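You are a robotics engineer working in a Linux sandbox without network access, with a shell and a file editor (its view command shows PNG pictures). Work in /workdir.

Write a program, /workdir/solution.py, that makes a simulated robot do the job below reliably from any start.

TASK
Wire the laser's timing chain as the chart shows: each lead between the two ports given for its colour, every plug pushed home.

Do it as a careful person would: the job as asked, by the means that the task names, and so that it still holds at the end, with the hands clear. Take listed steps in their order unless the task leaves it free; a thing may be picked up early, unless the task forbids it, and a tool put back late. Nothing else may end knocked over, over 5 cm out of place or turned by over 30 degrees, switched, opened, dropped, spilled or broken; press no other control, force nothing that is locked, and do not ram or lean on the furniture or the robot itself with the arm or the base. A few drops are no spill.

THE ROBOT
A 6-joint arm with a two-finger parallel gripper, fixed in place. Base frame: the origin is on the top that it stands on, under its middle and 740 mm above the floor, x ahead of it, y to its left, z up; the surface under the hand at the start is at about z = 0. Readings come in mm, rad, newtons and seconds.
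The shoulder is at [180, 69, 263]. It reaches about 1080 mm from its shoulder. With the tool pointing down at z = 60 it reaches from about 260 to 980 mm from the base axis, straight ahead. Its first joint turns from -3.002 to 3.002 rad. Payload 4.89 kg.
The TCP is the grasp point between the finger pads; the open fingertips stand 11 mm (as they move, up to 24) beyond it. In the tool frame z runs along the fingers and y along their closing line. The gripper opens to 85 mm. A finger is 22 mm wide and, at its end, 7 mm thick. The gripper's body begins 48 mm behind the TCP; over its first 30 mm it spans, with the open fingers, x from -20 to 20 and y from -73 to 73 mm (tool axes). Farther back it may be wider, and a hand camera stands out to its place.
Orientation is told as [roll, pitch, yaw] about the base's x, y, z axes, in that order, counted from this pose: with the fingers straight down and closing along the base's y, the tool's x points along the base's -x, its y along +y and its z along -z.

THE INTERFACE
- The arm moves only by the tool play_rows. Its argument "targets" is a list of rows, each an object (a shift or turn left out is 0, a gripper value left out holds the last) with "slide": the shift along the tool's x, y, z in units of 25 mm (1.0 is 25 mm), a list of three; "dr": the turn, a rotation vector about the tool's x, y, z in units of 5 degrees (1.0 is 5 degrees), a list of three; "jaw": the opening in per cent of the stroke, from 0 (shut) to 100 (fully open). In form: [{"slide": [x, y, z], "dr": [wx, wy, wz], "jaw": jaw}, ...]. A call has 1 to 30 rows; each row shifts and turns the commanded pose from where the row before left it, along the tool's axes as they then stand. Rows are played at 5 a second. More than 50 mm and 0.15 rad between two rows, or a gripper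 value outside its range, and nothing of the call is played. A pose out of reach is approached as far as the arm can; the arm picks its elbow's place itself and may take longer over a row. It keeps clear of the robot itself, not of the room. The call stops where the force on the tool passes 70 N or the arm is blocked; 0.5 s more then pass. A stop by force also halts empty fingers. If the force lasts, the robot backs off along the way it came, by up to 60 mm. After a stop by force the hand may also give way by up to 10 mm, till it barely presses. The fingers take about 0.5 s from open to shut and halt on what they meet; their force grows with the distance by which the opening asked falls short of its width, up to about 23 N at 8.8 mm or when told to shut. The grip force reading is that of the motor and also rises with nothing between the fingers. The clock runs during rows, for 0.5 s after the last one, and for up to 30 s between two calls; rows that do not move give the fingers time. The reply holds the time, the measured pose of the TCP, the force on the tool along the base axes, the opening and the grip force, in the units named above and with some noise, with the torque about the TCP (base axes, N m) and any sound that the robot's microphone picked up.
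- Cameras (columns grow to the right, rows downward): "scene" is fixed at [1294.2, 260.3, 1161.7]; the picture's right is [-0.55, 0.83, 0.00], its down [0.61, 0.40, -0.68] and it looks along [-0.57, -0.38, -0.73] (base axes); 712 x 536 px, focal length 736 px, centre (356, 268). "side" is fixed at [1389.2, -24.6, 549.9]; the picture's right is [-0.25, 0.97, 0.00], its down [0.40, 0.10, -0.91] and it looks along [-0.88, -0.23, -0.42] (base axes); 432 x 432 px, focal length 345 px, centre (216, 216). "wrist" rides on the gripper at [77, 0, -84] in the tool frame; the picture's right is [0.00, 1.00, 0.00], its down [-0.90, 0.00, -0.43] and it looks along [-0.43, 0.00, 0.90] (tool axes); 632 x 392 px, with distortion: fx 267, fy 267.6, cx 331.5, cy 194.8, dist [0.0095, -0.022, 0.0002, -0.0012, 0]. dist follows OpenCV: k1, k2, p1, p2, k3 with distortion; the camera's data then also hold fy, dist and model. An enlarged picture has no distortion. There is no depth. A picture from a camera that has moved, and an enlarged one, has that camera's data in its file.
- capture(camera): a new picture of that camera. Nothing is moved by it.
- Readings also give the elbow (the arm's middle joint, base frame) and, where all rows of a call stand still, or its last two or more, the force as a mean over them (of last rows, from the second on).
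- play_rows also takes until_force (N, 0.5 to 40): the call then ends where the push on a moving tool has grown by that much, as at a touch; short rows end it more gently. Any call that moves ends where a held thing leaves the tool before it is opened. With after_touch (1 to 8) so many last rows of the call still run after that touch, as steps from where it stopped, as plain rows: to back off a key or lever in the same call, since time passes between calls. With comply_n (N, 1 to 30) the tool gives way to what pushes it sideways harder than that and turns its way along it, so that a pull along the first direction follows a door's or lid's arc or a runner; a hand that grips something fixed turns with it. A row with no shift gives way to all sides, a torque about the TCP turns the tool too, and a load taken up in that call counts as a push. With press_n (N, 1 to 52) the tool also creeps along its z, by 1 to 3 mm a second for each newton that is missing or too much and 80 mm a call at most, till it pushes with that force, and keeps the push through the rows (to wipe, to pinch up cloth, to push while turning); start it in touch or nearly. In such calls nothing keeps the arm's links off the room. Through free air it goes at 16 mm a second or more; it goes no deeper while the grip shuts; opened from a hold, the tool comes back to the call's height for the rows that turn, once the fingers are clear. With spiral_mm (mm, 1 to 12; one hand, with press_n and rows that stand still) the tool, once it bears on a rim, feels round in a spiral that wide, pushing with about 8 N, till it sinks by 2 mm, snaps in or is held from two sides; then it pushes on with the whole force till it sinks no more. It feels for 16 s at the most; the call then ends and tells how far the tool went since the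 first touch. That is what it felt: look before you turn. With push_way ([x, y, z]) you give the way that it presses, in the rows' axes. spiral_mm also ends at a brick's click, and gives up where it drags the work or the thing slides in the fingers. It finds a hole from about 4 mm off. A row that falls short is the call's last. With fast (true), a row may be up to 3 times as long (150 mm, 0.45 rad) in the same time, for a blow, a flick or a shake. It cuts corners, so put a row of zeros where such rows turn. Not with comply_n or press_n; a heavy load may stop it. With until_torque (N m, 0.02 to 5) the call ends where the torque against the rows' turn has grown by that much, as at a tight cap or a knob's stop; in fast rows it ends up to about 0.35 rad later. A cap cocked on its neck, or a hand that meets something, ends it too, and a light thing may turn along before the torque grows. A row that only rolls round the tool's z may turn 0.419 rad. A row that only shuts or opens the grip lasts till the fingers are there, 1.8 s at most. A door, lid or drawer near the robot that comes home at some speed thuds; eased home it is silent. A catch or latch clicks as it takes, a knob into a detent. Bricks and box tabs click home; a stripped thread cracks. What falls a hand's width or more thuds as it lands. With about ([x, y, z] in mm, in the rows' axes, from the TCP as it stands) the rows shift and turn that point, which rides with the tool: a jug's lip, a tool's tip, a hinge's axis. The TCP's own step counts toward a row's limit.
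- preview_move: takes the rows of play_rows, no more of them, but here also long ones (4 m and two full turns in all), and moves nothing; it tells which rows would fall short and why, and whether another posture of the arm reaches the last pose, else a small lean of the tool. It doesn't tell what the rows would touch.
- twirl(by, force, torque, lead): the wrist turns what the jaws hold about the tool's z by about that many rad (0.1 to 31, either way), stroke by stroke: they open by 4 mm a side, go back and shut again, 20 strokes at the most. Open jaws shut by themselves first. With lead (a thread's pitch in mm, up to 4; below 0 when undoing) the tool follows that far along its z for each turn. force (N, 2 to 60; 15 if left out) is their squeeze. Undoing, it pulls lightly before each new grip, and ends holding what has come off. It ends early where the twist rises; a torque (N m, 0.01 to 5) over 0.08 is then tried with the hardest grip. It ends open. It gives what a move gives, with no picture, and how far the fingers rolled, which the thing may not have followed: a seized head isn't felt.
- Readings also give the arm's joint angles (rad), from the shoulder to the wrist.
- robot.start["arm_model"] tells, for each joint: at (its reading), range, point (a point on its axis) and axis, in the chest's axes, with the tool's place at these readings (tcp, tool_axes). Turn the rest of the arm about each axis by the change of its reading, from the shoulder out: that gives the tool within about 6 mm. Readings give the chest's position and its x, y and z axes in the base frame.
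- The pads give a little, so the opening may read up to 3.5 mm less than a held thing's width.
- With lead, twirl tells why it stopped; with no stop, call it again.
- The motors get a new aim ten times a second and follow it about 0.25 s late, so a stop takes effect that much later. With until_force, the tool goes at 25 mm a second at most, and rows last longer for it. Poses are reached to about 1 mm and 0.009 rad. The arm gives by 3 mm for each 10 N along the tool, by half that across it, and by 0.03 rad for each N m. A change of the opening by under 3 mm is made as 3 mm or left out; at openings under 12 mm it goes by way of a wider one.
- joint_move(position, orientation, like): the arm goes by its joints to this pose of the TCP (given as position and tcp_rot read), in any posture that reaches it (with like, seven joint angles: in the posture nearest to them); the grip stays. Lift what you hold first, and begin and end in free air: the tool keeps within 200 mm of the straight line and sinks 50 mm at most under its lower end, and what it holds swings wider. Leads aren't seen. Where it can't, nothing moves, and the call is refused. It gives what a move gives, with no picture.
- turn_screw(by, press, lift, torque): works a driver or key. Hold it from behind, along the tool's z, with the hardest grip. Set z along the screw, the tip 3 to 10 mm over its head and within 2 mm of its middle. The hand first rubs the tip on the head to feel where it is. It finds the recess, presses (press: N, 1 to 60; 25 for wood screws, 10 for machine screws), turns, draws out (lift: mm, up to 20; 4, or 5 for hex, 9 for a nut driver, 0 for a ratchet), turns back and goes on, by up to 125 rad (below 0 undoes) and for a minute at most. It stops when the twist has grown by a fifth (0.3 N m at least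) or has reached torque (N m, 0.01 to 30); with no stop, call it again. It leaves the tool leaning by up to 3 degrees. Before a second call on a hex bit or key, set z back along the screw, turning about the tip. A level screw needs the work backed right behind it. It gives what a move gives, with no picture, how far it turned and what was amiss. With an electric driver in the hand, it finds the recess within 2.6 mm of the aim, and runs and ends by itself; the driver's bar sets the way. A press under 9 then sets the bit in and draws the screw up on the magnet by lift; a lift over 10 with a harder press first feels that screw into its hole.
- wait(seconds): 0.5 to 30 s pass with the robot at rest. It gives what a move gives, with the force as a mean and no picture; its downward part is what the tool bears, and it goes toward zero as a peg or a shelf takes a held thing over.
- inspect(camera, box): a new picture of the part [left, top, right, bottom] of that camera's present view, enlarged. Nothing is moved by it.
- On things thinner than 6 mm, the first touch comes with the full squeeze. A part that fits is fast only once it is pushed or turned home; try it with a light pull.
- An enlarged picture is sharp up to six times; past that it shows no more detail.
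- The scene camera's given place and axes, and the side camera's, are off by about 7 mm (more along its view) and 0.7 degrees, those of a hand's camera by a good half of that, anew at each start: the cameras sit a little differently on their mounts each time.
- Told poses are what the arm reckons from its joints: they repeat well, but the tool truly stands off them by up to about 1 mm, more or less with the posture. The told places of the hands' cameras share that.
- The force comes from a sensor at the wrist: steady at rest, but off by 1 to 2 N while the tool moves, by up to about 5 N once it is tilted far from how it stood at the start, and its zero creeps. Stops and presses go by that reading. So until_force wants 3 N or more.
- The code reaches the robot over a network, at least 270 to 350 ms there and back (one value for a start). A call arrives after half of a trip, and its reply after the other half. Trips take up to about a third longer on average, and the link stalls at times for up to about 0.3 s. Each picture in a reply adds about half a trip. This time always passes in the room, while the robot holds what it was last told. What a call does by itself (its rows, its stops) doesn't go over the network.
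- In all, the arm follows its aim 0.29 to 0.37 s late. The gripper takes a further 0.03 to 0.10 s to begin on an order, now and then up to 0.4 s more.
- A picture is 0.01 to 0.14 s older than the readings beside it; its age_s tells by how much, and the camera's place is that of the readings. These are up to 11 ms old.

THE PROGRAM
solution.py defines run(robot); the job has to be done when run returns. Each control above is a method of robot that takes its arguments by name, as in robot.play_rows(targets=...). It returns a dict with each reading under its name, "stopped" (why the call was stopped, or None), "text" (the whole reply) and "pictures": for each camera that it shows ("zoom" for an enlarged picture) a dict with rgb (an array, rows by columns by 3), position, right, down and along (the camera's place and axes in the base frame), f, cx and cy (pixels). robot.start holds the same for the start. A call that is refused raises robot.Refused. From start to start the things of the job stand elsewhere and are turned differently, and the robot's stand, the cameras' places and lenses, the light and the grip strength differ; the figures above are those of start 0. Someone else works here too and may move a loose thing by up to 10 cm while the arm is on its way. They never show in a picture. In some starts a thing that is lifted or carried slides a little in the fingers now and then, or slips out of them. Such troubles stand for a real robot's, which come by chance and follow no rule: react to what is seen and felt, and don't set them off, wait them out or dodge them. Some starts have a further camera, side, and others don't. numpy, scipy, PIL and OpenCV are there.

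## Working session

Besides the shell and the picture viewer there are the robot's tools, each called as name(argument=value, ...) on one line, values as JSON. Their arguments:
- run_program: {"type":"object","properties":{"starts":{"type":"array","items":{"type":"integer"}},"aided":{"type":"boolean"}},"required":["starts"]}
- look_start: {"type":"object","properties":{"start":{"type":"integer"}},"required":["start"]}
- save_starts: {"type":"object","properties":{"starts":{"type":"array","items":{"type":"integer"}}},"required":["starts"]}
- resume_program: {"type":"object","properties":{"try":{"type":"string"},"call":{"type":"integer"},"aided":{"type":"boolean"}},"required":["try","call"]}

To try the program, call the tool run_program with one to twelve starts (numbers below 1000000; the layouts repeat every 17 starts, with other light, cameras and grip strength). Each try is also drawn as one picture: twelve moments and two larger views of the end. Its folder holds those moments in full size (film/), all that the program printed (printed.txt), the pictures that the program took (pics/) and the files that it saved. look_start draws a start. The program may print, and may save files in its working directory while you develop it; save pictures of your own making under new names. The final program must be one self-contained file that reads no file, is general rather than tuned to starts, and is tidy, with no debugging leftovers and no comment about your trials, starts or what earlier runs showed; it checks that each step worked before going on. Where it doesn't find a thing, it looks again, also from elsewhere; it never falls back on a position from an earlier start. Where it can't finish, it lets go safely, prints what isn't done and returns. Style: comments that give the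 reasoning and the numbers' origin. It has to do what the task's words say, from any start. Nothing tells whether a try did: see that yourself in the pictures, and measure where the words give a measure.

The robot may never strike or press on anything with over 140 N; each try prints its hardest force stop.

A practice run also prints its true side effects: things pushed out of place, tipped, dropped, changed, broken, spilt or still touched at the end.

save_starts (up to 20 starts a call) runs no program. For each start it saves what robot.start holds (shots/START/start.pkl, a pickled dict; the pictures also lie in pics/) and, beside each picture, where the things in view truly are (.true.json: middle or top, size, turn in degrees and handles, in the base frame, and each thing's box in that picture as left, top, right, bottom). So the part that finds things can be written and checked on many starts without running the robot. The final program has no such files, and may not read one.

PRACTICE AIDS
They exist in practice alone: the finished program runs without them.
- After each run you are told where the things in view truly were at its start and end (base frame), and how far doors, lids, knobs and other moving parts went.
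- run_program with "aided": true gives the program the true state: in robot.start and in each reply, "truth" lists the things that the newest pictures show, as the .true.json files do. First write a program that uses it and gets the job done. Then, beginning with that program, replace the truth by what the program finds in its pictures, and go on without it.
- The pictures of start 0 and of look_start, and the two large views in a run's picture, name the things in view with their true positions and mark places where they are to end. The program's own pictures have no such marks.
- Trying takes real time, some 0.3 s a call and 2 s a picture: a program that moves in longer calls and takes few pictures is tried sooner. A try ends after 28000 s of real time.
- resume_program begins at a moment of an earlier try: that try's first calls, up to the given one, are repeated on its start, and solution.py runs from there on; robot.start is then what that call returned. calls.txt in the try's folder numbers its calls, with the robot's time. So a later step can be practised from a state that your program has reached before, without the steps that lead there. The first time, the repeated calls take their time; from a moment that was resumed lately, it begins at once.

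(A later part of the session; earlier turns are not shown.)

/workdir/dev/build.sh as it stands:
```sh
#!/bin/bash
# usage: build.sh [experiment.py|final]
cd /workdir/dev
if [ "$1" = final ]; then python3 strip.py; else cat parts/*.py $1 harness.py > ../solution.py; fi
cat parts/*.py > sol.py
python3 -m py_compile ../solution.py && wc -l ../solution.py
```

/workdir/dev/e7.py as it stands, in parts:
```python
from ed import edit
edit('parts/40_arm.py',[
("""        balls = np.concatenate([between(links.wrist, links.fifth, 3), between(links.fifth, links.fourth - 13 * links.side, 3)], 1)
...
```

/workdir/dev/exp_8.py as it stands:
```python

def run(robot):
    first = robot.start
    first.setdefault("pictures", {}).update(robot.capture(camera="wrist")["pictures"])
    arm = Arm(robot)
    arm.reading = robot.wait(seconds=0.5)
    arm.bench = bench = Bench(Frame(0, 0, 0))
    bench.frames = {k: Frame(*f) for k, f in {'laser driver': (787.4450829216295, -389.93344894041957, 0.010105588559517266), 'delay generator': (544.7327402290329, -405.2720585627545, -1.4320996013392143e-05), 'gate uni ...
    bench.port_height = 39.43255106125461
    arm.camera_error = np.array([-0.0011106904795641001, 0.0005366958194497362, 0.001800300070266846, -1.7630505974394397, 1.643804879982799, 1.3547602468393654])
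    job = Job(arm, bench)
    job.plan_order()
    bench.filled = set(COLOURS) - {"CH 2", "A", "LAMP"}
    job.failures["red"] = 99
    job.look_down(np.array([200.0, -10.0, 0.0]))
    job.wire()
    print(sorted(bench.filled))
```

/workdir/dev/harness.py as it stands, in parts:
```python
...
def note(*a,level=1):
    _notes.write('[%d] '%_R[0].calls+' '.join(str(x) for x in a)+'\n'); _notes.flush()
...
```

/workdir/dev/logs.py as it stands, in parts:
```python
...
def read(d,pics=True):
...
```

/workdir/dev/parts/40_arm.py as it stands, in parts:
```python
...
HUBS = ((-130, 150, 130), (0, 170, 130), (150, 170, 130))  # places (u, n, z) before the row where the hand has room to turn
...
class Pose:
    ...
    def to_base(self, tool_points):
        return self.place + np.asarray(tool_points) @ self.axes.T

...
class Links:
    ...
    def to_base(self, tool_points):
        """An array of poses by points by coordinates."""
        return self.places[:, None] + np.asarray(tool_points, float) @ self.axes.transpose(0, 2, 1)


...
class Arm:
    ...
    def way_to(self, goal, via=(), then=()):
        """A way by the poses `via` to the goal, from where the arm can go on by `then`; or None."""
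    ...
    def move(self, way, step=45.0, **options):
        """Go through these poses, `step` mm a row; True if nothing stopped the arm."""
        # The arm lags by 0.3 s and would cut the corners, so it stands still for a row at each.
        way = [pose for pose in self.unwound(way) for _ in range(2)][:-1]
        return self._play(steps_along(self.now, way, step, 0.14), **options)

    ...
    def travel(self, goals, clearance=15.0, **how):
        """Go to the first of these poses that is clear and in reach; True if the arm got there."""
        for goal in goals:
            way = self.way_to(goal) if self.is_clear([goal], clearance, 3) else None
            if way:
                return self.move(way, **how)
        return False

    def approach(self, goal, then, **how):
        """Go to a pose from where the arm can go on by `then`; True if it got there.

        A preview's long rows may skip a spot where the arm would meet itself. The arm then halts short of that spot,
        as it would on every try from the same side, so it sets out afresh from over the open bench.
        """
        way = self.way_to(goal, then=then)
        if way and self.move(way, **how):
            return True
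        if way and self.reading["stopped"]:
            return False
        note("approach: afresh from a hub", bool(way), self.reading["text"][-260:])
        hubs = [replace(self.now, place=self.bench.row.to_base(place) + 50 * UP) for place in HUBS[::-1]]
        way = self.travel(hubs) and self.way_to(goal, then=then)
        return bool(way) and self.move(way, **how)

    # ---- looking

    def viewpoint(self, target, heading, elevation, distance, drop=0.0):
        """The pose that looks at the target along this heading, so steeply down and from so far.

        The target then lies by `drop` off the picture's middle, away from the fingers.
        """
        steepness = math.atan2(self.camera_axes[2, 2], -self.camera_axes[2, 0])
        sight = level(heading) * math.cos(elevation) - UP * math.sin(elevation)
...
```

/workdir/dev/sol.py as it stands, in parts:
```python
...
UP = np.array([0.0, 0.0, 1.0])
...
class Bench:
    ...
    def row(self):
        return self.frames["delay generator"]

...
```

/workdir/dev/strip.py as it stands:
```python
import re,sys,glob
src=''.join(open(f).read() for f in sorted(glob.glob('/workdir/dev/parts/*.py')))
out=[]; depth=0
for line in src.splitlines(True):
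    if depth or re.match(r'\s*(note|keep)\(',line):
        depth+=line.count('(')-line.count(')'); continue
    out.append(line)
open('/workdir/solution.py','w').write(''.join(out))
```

```bash
cd /workdir; cut -c1-330 runs/067_start9018/notes.txt
```

```text
[2] costs {'TRIG': 3.0, 'CH 2': 3.0, 'CH 1': 1.0} {}
[21] == white CH 2 [-365.  448.] -117 0.76 
[34]   laying [-242.  359.   27.] to [-143.  255.   29.] -100 skew 0 r 2.0 set()
[36] approach: afresh from a hub True d as far as the arm can: row 1 (row 1: the arm would meet the robot's body; short by 5.0 mm and 0.105 rad)
joints allow a turn about the tool's z of: [0.698, 0.0]
chest position: [0.0, 0.0, 262.9]
chest axes: [[1.0, 0.0, 0.0], [0.0, 1.0, 0.0], [0.0, 0.0, 1.0]]
[47] == white CH 2 [-48. 381.] 153 0.84 
[51]   measured [495.8 -23.3   5.1] 1.8 2 [1.   1.   0.88 1.   0.85 0.86 0.93]
[52]   hold Hold(tilt=16, back=38, sink=5.5) 0 0
[61]   held [ 1.4 -0.4  4.8] -3.8 0.56 12.7 23.4
[63]   held [0.2 0.1 1.6] -2.5 0.57 12.7 22.5
[63]   ports [[-0.4, 0.0, -0.1]]
[64]   start [-1.2  3.2  0. ] [-0.4  3.  -0.1] 0.0 [5. 5.] None False
[79]   push True 3.3/0 1.0/-0 -0.3/-1 -0.9/2 -2.4/3 -3.2/5 -3.6/8 -5.0/9 -5.4/11 -5.9/13 -9.3/9 -10.2/9 -10.3/12 -10.3/14 -10.3/16 [ 1. 16.  5.]
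[83]   sits CH 2 [ 0.1 -0.3  0.6] [1.   0.64 1.   0.5  0.85 0.86 1.  ]
[83]   out CH 2 -0.1
[85]   sits E [ 0.1 -0.7  0.8] [1.   0.82 1.   0.5  0.85 0.86 1.  ]
[85]   out E 0.0
[87]   sits CH 2 [ 0.1 -0.9  0.7] [1.   0.36 1.   0.5  0.92 0.86 0.86]
[87]   out CH 2 -0.2
[87] !! ['B', 'C', 'CH 1', 'CH 2', 'D', 'E', 'GATE', 'MONITOR', 'Q-SWITCH', 'TRIG']
[87] !! real 111 s, cpu 10 s
```

```bash
cd /workdir; sed -n 88,125p runs/066_start9018/notes.txt | cut -c1-300; sed -n '/    def plug_in/,/    def stands_out/p' dev/parts/70_job.py
```

```text
[301]   held [ 0.2 -0.2  0.4] 0.0 0.42 12.7 23.0
[301]   ports []
[302]   start [ 0.8  3.5 -0.3] [0. 3. 0.] 0.0 [5. 5.] None False
[308]   push False 3.6/0 2.3/-0 1.8/3 1.1/9 1.1/11 0.7/14 [ 0. 14. -2.]
[311]   held [-0.   0.1  0.2] -0.6 0.45 12.7 23.0
[312]   start [0.8 2.8 0. ] [0. 3. 0.] 0.0 [5. 5.] None False
[319]   push False 2.8/0 1.3/-1 0.1/0 -0.2/6 -0.4/9 -0.8/12 -1.3/12 [ 1. 12. -3.]
[322]   held [ 0.  -0.1  2.2] -3.8 0.41 12.7 23.6
[323]   start [-0.1  2.8  2.2] [0. 3. 0.] 0.0 [5. 5.] None False
[329]   push False 2.6/0 1.3/0 -0.0/1 -0.2/7 -0.5/11 -0.7/13 [-0. 13. -2.]
[332]   held [-0.1  0.1  1.3] -2.7 0.38 12.7 24.1
[333]   start [-0.3  3.1 -0.9] [0. 3. 0.] 0.0 [5. 5.] None False
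[339]   push False 3.3/0 0.9/-0 -0.0/2 -0.2/6 -0.3/10 -0.7/12 [-0. 12. -1.]
[342]   held [0.1 0.2 1.1] -1.7 0.43 12.7 23.4
[343]   start [1.4 3.3 0.5] [0. 3. 0.] 0.0 [5. 5.] None False
[356]   push False 3.3/0 1.0/1 0.1/2 0.1/7 -0.3/10 -0.6/12 -1.1/14 -1.4/15 -2.4/17 -2.5/16 -4.6/17 -7.2/15 -10.2/11 [ 0. 11. -4.]
[359]   held [0.6 0.4 9.4] -12.2 0.35 12.7 23.0
[360]   start [-2.4  3.5  0.2] [0. 3. 0.] 0.0 [5. 5.] None False
[377]   push False 3.6/0 1.1/0 -0.1/1 -1.4/0 -3.8/0 -5.3/-0 -7.1/0 -8.4/3 -8.7/6 -9.0/9 -9.6/10 -11.6/10 -12.8/9 -13.9/9 -15.2/8 -16.0/8 -18.0/7 [ 0.  7. -2.]
[380]   held [-2.5 -0.5 -0.6] -4.1 0.39 12.7 23.3
[387]   sits MONITOR [-0.2  0.7  0. ] [0.   0.   0.   0.   0.15 0.29 0.  ]
[389]   sits MONITOR [-0.  11.2  0.8] [0.   0.   0.   0.   0.   0.   0.43]
[389] !! orange lead to MONITOR: the plug doesn't go into the port
[393] == orange MONITOR [-21. 281.] 84 0.92 
[397]   measured [ 524.5 -123.7    5.8] 1.2 2 [1.   1.   1.   0.96 0.96 1.   1.  ]
[397]   hold Hold(tilt=20, back=38, sink=5.5) 0 0
[404]   held [ 0.2 -0.7 -0.1] 0.8 0.63 12.7 23.4
[404]   ports [[-1.0, 0.0, 0.5]]
[405]   start [-0.6  2.8  1.5] [-1.   3.   0.5] 0.0 [5. 5.] None False
[419]   push True 2.8/0 0.6/0 -0.7/2 -2.1/4 -2.8/6 -3.9/8 -4.4/10 -5.1/13 -5.3/14 -8.4/9 -9.3/9 -9.5/11 -9.5/14 -9.5/18 [-2. 18.  3.]
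[423]   sits MONITOR [-0.1 -1.2  0.7] [1.   0.82 1.   0.92 0.85 1.   0.86]
[423]   out MONITOR -1.2
[427] == orange CH 1 [-197.  103.] 99 0.88 
[427]   laying [-280.  145.   25.] to [-235.  200.   27.] 28 skew 0 r 2.0 set()
[439] == orange CH 1 [-224.   88.] 57 0.87 
[439]   laying [-260.  113.   27.] to [-110.  193.   29.] 55 skew 0 r 2.0 set()
[449] == orange CH 1 [-71. 202.] 117 0.84 
[453]   measured [ 474.7 -202.9    7.1] 1.0 2 [1.   0.5  0.58 0.71 0.69 0.79 0.71]
    def plug_in(self, port):
        """Push the held plug home from just before its port."""
        arm, panel = self.arm, self.bench.panel(port)
        planned = arm.held
        view = self.see_held()
        # If the plug has shifted in the fingers, the hand may need another way in.
        if math.dist(planned.tip, arm.held.tip) > 3.5 or planned.axis @ arm.held.axis < math.cos(deg(5)) \
                or port not in self.cramped and not arm.reaches([self.at_port(port, arm.held, arm.now.roll, (0, -PIN_END, 0))]):
            self.carry(port, 3 * panel.axes[1])
            view = self.see_held()
        before, offset = arm.now, self.port_offset(view, port)
        mouth, aims = (SQUEEZE[-1], SQUEEZE_AIMS) if port in self.cramped else ((0, 3, 0), AIMS)
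        for aside, up in aims:
            start = self.at_port(port, arm.held, before.roll, offset + mouth + [aside, 0, up])
            arm.move([start], until_force=SNAG)
            note("  start", ((arm.now.to_base(arm.held.tip) - self.bench.port(port)) @ panel.axes.T).round(1), (offset + mouth).round(1), round(math.degrees(start.tilt - math.asin(arm.held.axis[2])), 1), self.room([start, arm.now]).round(1), arm.reading["stopped"], "short" in arm.reading["text"])
            inside, touch = self.push(port)
            if inside:
                return
            out = max(4 - panel.to_local(arm.now.to_base(arm.held.tip))[1], 4)
            arm.move([start, before] if port in self.cramped else [arm.now.moved(panel.axes[1] * out)], until_force=FIRM)
            view = self.see_held()
            if touch is not None:
                # The touch tells how far along the line of sight the plug is, which a picture tells least well.
                sight = unit(arm.held.tip - view.pose.to_tool(view.place)) * [1, 0, 1]
                arm.held = replace(arm.held, tip=arm.held.tip + sight * np.clip(touch / (sight @ arm.held.axis), -4, 4))
        raise Mishap("the plug doesn't go into the port")

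    def stands_out(self, port):
```

```bash
cd /workdir/dev; python3 - <<'EOF'
import re
p='parts/40_arm.py'; s=open(p).read()
a=s.index('    def approach('); b=s.index('    # ---- looking')
s=s[:a]+'''    def approach(self, goal, then, **how):
        """Go to a pose from where the arm can go on by `then`; True if it got there.

        A preview has longer rows than the move, so the arm may still halt where it would meet itself. It would do so
        on every try from that side, so it sets out afresh from over the open bench.
        """
        def attempt():
            way = self.way_to(goal, then=then)
            return bool(way) and self.move(way, **how)

        if attempt():
            return True
        note("approach: afresh from a hub", self.reading["text"][-260:])
        hubs = [replace(self.now, place=self.bench.row.to_base(place) + 50 * UP) for place in HUBS[::-1]]
        return not self.reading["stopped"] and self.travel(hubs) and attempt()

'''+s[b:]
open(p,'w').write(s)
EOF
./build.sh exp_8.py
```

```text
2095 ../solution.py
```

resume_program(try="064_start9018", call=437)

```text
start 9018: the program ran to its end; ended at 950 s after 83 calls; force stops 0; side effects: none; picture: runs/068_start9018/film.png
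truly, at the start (base frame, mm): green lead middle [591.0, -154.0, 3.0]; green plug middle [451.0, -231.0, 7.0], turned -43.0 degrees; green plug middle [477.0, -266.0, 7.0], turned 116.0 degrees; white lead middle [243.0, -65.0, 3.0]; white plug middle [395.0, -115.0, 7.0], turned 67.0 degrees; white plug middle [380.0, -149.0, 7.0], turned -152.0 degrees; red lead middle [810.0, -188.0, 3.0]; red plug middle [652.0, -213.0, 7.0], turned 140.0 degrees; red plug middle [664.0, -254.0, 7.0], turned 114.0 degrees; orange lead middle [355.0, -51.0, 3.0]; orange plug middle [503.0, -114.0, 7.0], turned 108.0 degrees; orange plug middle [481.0, -151.0, 7.0], turned 71.0 degrees; yellow lead middle [730.0, -201.0, 3.0]; yellow plug middle [590.0, -277.0, 6.0], turned 127.0 degrees; yellow plug middle [614.0, -312.0, 6.0], turned 129.0 degrees; blue lead middle [220.0, -288.0, 3.0]
truly, at the end (base frame, mm): green lead middle [470.0, -311.0, 15.0]; green plug middle [370.0, -388.0, 40.0], turned 167.0 degrees; green plug middle [545.0, -388.0, 40.0], turned 7.0 degrees; white lead middle [311.0, -265.0, 21.0]; white plug middle [156.0, -372.0, 40.0], turned 170.0 degrees; white plug middle [455.0, -388.0, 40.0], turned 15.0 degrees; red lead middle [790.0, -207.0, 4.0]; red plug middle [622.0, -220.0, 7.0], turned -102.0 degrees; red plug middle [651.0, -258.0, 7.0], turned -84.0 degrees; orange lead middle [277.0, -234.0, 14.0]; orange plug middle [211.0, -375.0, 40.0], turned 172.0 degrees; orange plug middle [310.0, -388.0, 40.0], turned 140.0 degrees; yellow lead middle [712.0, -267.0, 15.0]; yellow plug middle [758.0, -373.0, 40.0], turned -22.0 degrees; yellow plug middle [590.0, -388.0, 40.0], turned 177.0 degrees; blue lead middle [303.0, -293.0, 17.0]
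['B', 'C', 'CH 1', 'CH 2', 'D', 'E', 'GATE', 'MONITOR', 'Q-SWITCH', 'TRIG']
real 92 s, cpu 9 s
```

```bash
cd /workdir; cut -c1-200 runs/068_start9018/notes.txt | head -12; cd dev; ./build.sh final; cp ../solution.py old/final_v40.py; rm -rf old/parts_v40; cp -r parts old/parts_v40; diff old/final_v39.py ../solution.py; grep -n -E "note\(|keep\(|pickle|open\(" ../solution.py; awk 'length>130' ../solution.py | wc -l; python3 -m pyflakes ../solution.py 2>&1 | head
```

```text
[2] costs {'TRIG': 3.0, 'CH 2': 3.0, 'CH 1': 1.0} {}
[21] == white CH 2 [-365.  448.] -117 0.73 
[34]   laying [-242.  359.   27.] to [-142.  255.   29.] -100 skew 0 r 2.0 set()
[36] approach: afresh from a hub d as far as the arm can: row 1 (row 1: the arm would meet the robot's body; short by 5.0 mm and 0.105 rad)
joints allow a turn about the tool's z of: [0.698, 0.0]
chest position: [0.0, 0.0, 262.9]
chest axes: [[1.0, 0.0, 0.0], [0.0, 1.0, 0.0], [0.0, 0.0, 1.0]]
[47] == white CH 2 [-47. 383.] 156 0.84 
[51]   measured [496.6 -23.3   6.4] 0.7 2 [1.   1.   0.92 1.   0.81 0.79 0.86]
[52]   hold Hold(tilt=16, back=38, sink=5.5) 0 0
[61]   held [ 1.5 -0.4  0. ] 1.0 0.53 12.7 23.0
[61]   ports [[-0.2, -0.0, 0.2]]
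2019 ../solution.py
762a763,777
>     def approach(self, goal, then, **how):
>         """Go to a pose from where the arm can go on by `then`; True if it got there.
> 
>         A preview has longer rows than the move, so the arm may still halt where it would meet itself. It would do so
>         on every try from that side, so it sets out afresh from over the open bench.
>         """
>         def attempt():
>             way = self.way_to(goal, then=then)
>             return bool(way) and self.move(way, **how)
> 
>         if attempt():
>             return True
>         hubs = [replace(self.now, place=self.bench.row.to_base(place) + 50 * UP) for place in HUBS[::-1]]
>         return not self.reading["stopped"] and self.travel(hubs) and attempt()
> 
1210a1226
> HOVER = 40 * UP  # the last of the way down to a lead is felt, from above all that lies on the bench
1561d1576
<         way = arm.way_to(pose.moved(UP * 40), then=[pose])
1563c1578
<         if not way or not arm.move(way, jaw=opening):
---
>         if not arm.approach(pose.moved(HOVER), [pose], jaw=opening):
1587,1588c1602
<             above = pose.moved(UP * 55)
<             if hold in hopeless or not arm.way_to(above, then=[pose]):
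---
>             if hold in hopeless or not arm.way_to(pose.moved(HOVER), then=[pose]):
1590c1604
<             if not self.way_in(port, hold.plug(plug.colour), [above], slack=0):
---
>             if not self.way_in(port, hold.plug(plug.colour), [pose.moved(UP * 55)], slack=0):
1673c1687
<             if arm.way_to(pose.moved(UP * 40), then=[pose] + way):
---
>             if arm.way_to(pose.moved(HOVER), then=[pose] + way):
0
python3.13: No module named pyflakes
```

run_program(starts=[9022,9023,9024,9025,9026,9027,9028])

```text
start 9022: the program ran to its end; ended at 928 s after 499 calls; force stops 0; side effects: none; picture: runs/069_start9022/film.png
truly, at the start (base frame, mm): green lead middle [715.0, -38.0, 3.0]; green plug middle [570.0, -106.0, 7.0], turned -47.0 degrees; green plug middle [593.0, -142.0, 7.0], turned 112.0 degrees; white lead middle [314.0, -124.0, 3.0]; white plug middle [474.0, -134.0, 7.0], turned 88.0 degrees; white plug middle [465.0, -177.0, 7.0], turned -110.0 degrees; red lead middle [605.0, -308.0, 3.0]; red plug middle [455.0, -365.0, 7.0], turned -51.0 degrees; red plug middle [475.0, -403.0, 7.0], turned 108.0 degrees; orange lead middle [297.0, -326.0, 3.0]; orange plug middle [421.0, -224.0, 7.0], turned 131.0 degrees; orange plug middle [444.0, -261.0, 7.0], turned -69.0 degrees; yellow lead middle [761.0, -370.0, 3.0]; yellow plug middle [601.0, -366.0, 7.0], turned -73.0 degrees; yellow plug middle [606.0, -409.0, 7.0], turned 86.0 degrees; blue lead middle [172.0, -384.0, 3.0]
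truly, at the end (base frame, mm): green lead middle [462.0, -287.0, 15.0]; green plug middle [370.0, -438.0, 40.0], turned 176.0 degrees; green plug middle [545.0, -438.0, 40.0], turned 72.0 degrees; white lead middle [307.0, -323.0, 21.0]; white plug middle [154.0, -421.0, 40.0], turned 0.0 degrees; white plug middle [455.0, -438.0, 40.0], turned 10.0 degrees; red lead middle [718.0, -296.0, 16.0]; red plug middle [815.0, -438.0, 40.0], turned 98.0 degrees; red plug middle [635.0, -438.0, 39.0], turned 28.0 degrees; orange lead middle [234.0, -306.0, 14.0]; orange plug middle [209.0, -425.0, 40.0], turned 145.0 degrees; orange plug middle [310.0, -438.0, 40.0], turned 7.0 degrees; yellow lead middle [683.0, -303.0, 16.0]; yellow plug middle [755.0, -438.0, 40.0], turned 136.0 degrees; yellow plug middle [590.0, -438.0, 40.0], turned 3.0 degrees; blue lead middle [301.0, -353.0, 23.0]
All twelve plugs are home.

start 9023: the program ran to its end; ended at 967 s after 551 calls; force stops 0; side effects: none; picture: runs/069_start9023/film.png
truly, at the start (base frame, mm): green lead middle [830.0, -71.0, 3.0]; green plug middle [679.0, -18.0, 7.0], turned -91.0 degrees; green plug middle [670.0, -60.0, 7.0], turned 68.0 degrees; white lead middle [216.0, -215.0, 3.0]; white plug middle [330.0, -102.0, 7.0], turned 142.0 degrees; white plug middle [356.0, -136.0, 7.0], turned -155.0 degrees; red lead middle [737.0, -236.0, 3.0]; red plug middle [601.0, -202.0, 7.0], turned -121.0 degrees; red plug middle [577.0, -237.0, 7.0], turned 48.0 degrees; orange lead middle [300.0, -188.0, 5.0]; orange plug middle [463.0, -190.0, 7.0], turned 127.0 degrees; orange plug middle [444.0, -229.0, 7.0], turned -126.0 degrees; yellow lead middle [824.0, -317.0, 3.0];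 yellow plug middle [679.0, -263.0, 7.0], turned -112.0 degrees; yellow plug middle [662.0, -301.0, 7.0], turned 62.0 degrees; blue lead middle [201.0, -362.0, 3.0]
truly, at the end (base frame, mm): green lead middle [459.0, -250.0, 20.0]; green plug middle [370.0, -388.0, 40.0], turned 172.0 degrees; green plug middle [545.0, -388.0, 40.0], turned 22.0 degrees; white lead middle [273.0, -309.0, 28.0]; white plug middle [155.0, -388.0, 40.0], turned 9.0 degrees; white plug middle [455.0, -388.0, 40.0], turned 18.0 degrees; red lead middle [698.0, -243.0, 15.0]; red plug middle [816.0, -364.0, 40.0], turned 17.0 degrees; red plug middle [635.0, -388.0, 40.0], turned 48.0 degrees; orange lead middle [191.0, -280.0, 17.0]; orange plug middle [210.0, -388.0, 40.0], turned 178.0 degrees; orange plug middle [310.0, -388.0, 40.0], turned 172.0 degrees; yellow lead middle [712.0, -349.0, 12.0]; yellow plug middle [757.0, -375.0, 40.0], turned 107.0 degrees; yellow plug middle [590.0, -388.0, 40.0], turned 162.0 degrees; blue lead middle [283.0, -339.0, 17.0]
red lead to A: the fingers shut to 21.5 mm
All twelve plugs are home.

start 9024: the program ran to its end; ended at 911 s after 501 calls; force stops 0; side effects: none; picture: runs/069_start9024/film.png
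truly, at the start (base frame, mm): green lead middle [752.0, -150.0, 3.0]; green plug middle [595.0, -122.0, 7.0], turned -82.0 degrees; green plug middle [593.0, -165.0, 7.0], turned 77.0 degrees; white lead middle [171.0, -192.0, 3.0]; white plug middle [330.0, -172.0, 7.0], turned 99.0 degrees; white plug middle [329.0, -215.0, 7.0], turned -107.0 degrees; red lead middle [823.0, -338.0, 3.0]; red plug middle [665.0, -308.0, 7.0], turned -80.0 degrees; red plug middle [663.0, -350.0, 7.0], turned -80.0 degrees; orange lead middle [303.0, -137.0, 3.0]; orange plug middle [463.0, -125.0, 7.0], turned 96.0 degrees; orange plug middle [461.0, -168.0, 7.0], turned -103.0 degrees; yellow lead middle [691.0, -398.0, 3.0]; yellow plug middle [552.0, -318.0, 7.0], turned -79.0 degrees; yellow plug middle [536.0, -358.0, 7.0], turned 33.0 degrees; blue lead middle [312.0, -246.0, 3.0]
truly, at the end (base frame, mm): green lead middle [459.0, -301.0, 20.0]; green plug middle [370.0, -438.0, 40.0], turned -165.0 degrees; green plug middle [545.0, -438.0, 40.0], turned 157.0 degrees; white lead middle [261.0, -383.0, 15.0]; white plug middle [155.0, -438.0, 39.0], turned 106.0 degrees; white plug middle [455.0, -438.0, 39.0], turned 96.0 degrees; red lead middle [752.0, -343.0, 22.0]; red plug middle [635.0, -438.0, 40.0], turned 177.0 degrees; red plug middle [811.0, -405.0, 39.0], turned -169.0 degrees; orange lead middle [250.0, -290.0, 15.0]; orange plug middle [210.0, -438.0, 39.0], turned 110.0 degrees; orange plug middle [310.0, -438.0, 40.0], turned 52.0 degrees; yellow lead middle [742.0, -387.0, 12.0]; yellow plug middle [753.0, -421.0, 40.0], turned 159.0 degrees; yellow plug middle [590.0, -438.0, 40.0], turned 7.0 degrees; blue lead middle [278.0, -408.0, 17.0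]
All twelve plugs are home.

start 9025: the program ran to its end; ended at 890 s after 502 calls; force stops 0; side effects: none; picture: runs/069_start9025/film.png
truly, at the start (base frame, mm): green lead middle [808.0, -109.0, 3.0]; green plug middle [648.0, -106.0, 7.0], turned -73.0 degrees; green plug middle [653.0, -149.0, 7.0], turned 86.0 degrees; white lead middle [327.0, -195.0, 3.0]; white plug middle [438.0, -78.0, 7.0], turned 141.0 degrees; white plug middle [463.0, -114.0, 7.0], turned -64.0 degrees; red lead middle [617.0, -251.0, 3.0]; red plug middle [474.0, -256.0, 7.0], turned -102.0 degrees; red plug middle [462.0, -297.0, 7.0], turned 67.0 degrees; orange lead middle [316.0, -153.0, 4.0]; orange plug middle [475.0, -172.0, 7.0], turned 35.0 degrees; orange plug middle [461.0, -227.0, 7.0], turned -105.0 degrees; yellow lead middle [710.0, -276.0, 3.0]; yellow plug middle [550.0, -290.0, 7.0], turned -73.0 degrees; yellow plug middle [560.0, -332.0, 7.0], turned 92.0 degrees; blue lead middle [225.0, -315.0, 3.0]
truly, at the end (base frame, mm): green lead middle [538.0, -291.0, 23.0]; green plug middle [371.0, -388.0, 40.0], turned 177.0 degrees; green plug middle [545.0, -388.0, 40.0], turned 151.0 degrees; white lead middle [298.0, -287.0, 24.0]; white plug middle [155.0, -388.0, 40.0], turned 2.0 degrees; white plug middle [455.0, -388.0, 39.0], turned 4.0 degrees; red lead middle [667.0, -269.0, 22.0]; red plug middle [813.0, -369.0, 40.0], turned 60.0 degrees; red plug middle [635.0, -388.0, 40.0], turned 154.0 degrees; orange lead middle [253.0, -239.0, 15.0]; orange plug middle [210.0, -388.0, 40.0], turned 176.0 degrees; orange plug middle [310.0, -388.0, 40.0], turned 18.0 degrees; yellow lead middle [637.0, -251.0, 15.0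]; yellow plug middle [754.0, -378.0, 40.0], turned 179.0 degrees; yellow plug middle [590.0, -388.0, 40.0], turned 107.0 degrees; blue lead middle [288.0, -368.0, 11.0]
All twelve plugs are home.

start 9026: the program ran to its end; ended at 943 s after 489 calls; force stops 0; side effects: none; picture: runs/069_start9026/film.png
truly, at the start (base frame, mm): green lead middle [681.0, -130.0, 3.0]; green plug middle [521.0, -119.0, 7.0], turned -76.0 degrees; green plug middle [524.0, -162.0, 7.0], turned 83.0 degrees; white lead middle [384.0, -107.0, 3.0]; white plug middle [500.0, 4.0, 7.0], turned 135.0 degrees; white plug middle [525.0, -31.0, 7.0], turned -63.0 degrees; red lead middle [730.0, -226.0, 3.0]; red plug middle [571.0, -206.0, 7.0], turned -79.0 degrees; red plug middle [571.0, -249.0, 7.0], turned 80.0 degrees; orange lead middle [332.0, -262.0, 3.0]; orange plug middle [462.0, -263.0, 7.0], turned 131.0 degrees; orange plug middle [485.0, -300.0, 7.0], turned -69.0 degrees; yellow lead middle [713.0, -315.0, 3.0]; yellow plug middle [553.0, -323.0, 7.0], turned -69.0 degrees; yellow plug middle [561.0, -365.0, 7.0], turned 90.0 degrees; blue lead middle [219.0, -375.0, 3.0]
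truly, at the end (base frame, mm): green lead middle [461.0, -237.0, 14.0]; green plug middle [370.0, -388.0, 40.0], turned 163.0 degrees; green plug middle [545.0, -388.0, 40.0], turned 142.0 degrees; white lead middle [302.0, -277.0, 21.0]; white plug middle [155.0, -388.0, 40.0], turned 90.0 degrees; white plug middle [455.0, -388.0, 40.0], turned 152.0 degrees; red lead middle [732.0, -254.0, 16.0]; red plug middle [819.0, -384.0, 40.0], turned 2.0 degrees; red plug middle [635.0, -388.0, 40.0], turned 72.0 degrees; orange lead middle [290.0, -251.0, 16.0]; orange plug middle [210.0, -388.0, 40.0], turned 101.0 degrees; orange plug middle [310.0, -388.0, 40.0], turned 149.0 degrees; yellow lead middle [696.0, -260.0, 16.0]; yellow plug middle [759.0, -385.0, 40.0], turned 72.0 degrees; yellow plug middle [590.0, -388.0, 40.0], turned 2.0 degrees; blue lead middle [292.0, -355.0, 14.0]
All twelve plugs are home.

start 9027: the program ran to its end; ended at 1134 s after 566 calls; force stops 0; side effects: none; picture: runs/069_start9027/film.png
truly, at the start (base frame, mm): green lead middle [746.0, -208.0, 3.0]; green plug middle [610.0, -123.0, 6.0], turned 63.0 degrees; green plug middle [592.0, -162.0, 6.0], turned 65.0 degrees; white lead middle [364.0, -169.0, 3.0]; white plug middle [476.0, -55.0, 7.0], turned -65.0 degrees; white plug middle [502.0, -89.0, 7.0], turned -130.0 degrees; red lead middle [726.0, -263.0, 3.0]; red plug middle [571.0, -246.0, 6.0], turned -93.0 degrees; red plug middle [564.0, -275.0, 6.0], turned -90.0 degrees; orange lead middle [276.0, -120.0, 4.0]; orange plug middle [424.0, -187.0, 7.0], turned 25.0 degrees; orange plug middle [396.0, -225.0, 7.0], turned -118.0 degrees; yellow lead middle [782.0, -323.0, 3.0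]; yellow plug middle [622.0, -331.0, 7.0], turned 93.0 degrees; yellow plug middle [630.0, -373.0, 7.0], turned 59.0 degrees; blue lead middle [194.0, -388.0, 3.0]
truly, at the end (base frame, mm): green lead middle [512.0, -305.0, 16.0]; green plug middle [370.0, -438.0, 40.0], turned 9.0 degrees; green plug middle [545.0, -438.0, 40.0], turned 177.0 degrees; white lead middle [298.0, -341.0, 25.0]; white plug middle [155.0, -438.0, 40.0], turned 25.0 degrees; white plug middle [455.0, -438.0, 40.0], turned 5.0 degrees; red lead middle [695.0, -284.0, 15.0]; red plug middle [635.0, -438.0, 40.0], turned 3.0 degrees; red plug middle [820.0, -421.0, 40.0], turned 3.0 degrees; orange lead middle [250.0, -289.0, 16.0]; orange plug middle [210.0, -438.0, 40.0], turned -21.0 degrees; orange plug middle [310.0, -438.0, 40.0], turned 4.0 degrees; yellow lead middle [684.0, -306.0, 20.0]; yellow plug middle [761.0, -423.0, 40.0], turned -177.0 degrees; yellow plug middle [590.0, -438.0, 40.0], turned 117.0 degrees; blue lead middle [283.0, -382.0, 19.0]
yellow lead to Q-SWITCH: the fingers came down on something
yellow lead to Q-SWITCH: the fingers came down on something
yellow lead to Q-SWITCH: the fingers came down on something
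yellow lead to Q-SWITCH: the fingers came down on something
All twelve plugs are home.

start 9028: the program ran to its end; ended at 917 s after 507 calls; force stops 0; side effects: none; picture: runs/069_start9028/film.png
truly, at the start (base frame, mm): green lead middle [839.0, -145.0, 3.0]; green plug middle [678.0, -124.0, 7.0], turned 82.0 degrees; green plug middle [683.0, -163.0, 7.0], turned 92.0 degrees; white lead middle [343.0, -104.0, 3.0]; white plug middle [496.0, -59.0, 7.0], turned 107.0 degrees; white plug middle [503.0, -101.0, 7.0], turned -91.0 degrees; red lead middle [674.0, -97.0, 4.0]; red plug middle [531.0, -165.0, 7.0], turned -52.0 degrees; red plug middle [556.0, -200.0, 7.0], turned -52.0 degrees; orange lead middle [290.0, -264.0, 4.0]; orange plug middle [453.0, -244.0, 6.0], turned 95.0 degrees; orange plug middle [443.0, -293.0, 6.0], turned 87.0 degrees; yellow lead middle [735.0, -253.0, 3.0]; yellow plug middle [582.0, -308.0, 7.0], turned -62.0 degrees; yellow plug middle [605.0, -344.0, 7.0], turned 115.0 degrees; blue lead middle [221.0, -283.0, 3.0]
truly, at the end (base frame, mm): green lead middle [463.0, -250.0, 20.0]; green plug middle [370.0, -388.0, 40.0], turned 174.0 degrees; green plug middle [545.0, -388.0, 39.0], turned 38.0 degrees; white lead middle [305.0, -277.0, 15.0]; white plug middle [155.0, -388.0, 39.0], turned 15.0 degrees; white plug middle [455.0, -388.0, 39.0], turned 51.0 degrees; red lead middle [715.0, -256.0, 20.0]; red plug middle [815.0, -388.0, 40.0], turned 49.0 degrees; red plug middle [635.0, -388.0, 39.0], turned 97.0 degrees; orange lead middle [204.0, -270.0, 13.0]; orange plug middle [210.0, -388.0, 40.0], turned 2.0 degrees; orange plug middle [310.0, -388.0, 39.0], turned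 10.0 degrees; yellow lead middle [683.0, -252.0, 14.0]; yellow plug middle [755.0, -388.0, 39.0], turned 29.0 degrees; yellow plug middle [590.0, -388.0, 40.0], turned 17.0 degrees; blue lead middle [292.0, -320.0, 21.0]
All twelve plugs are home.
```

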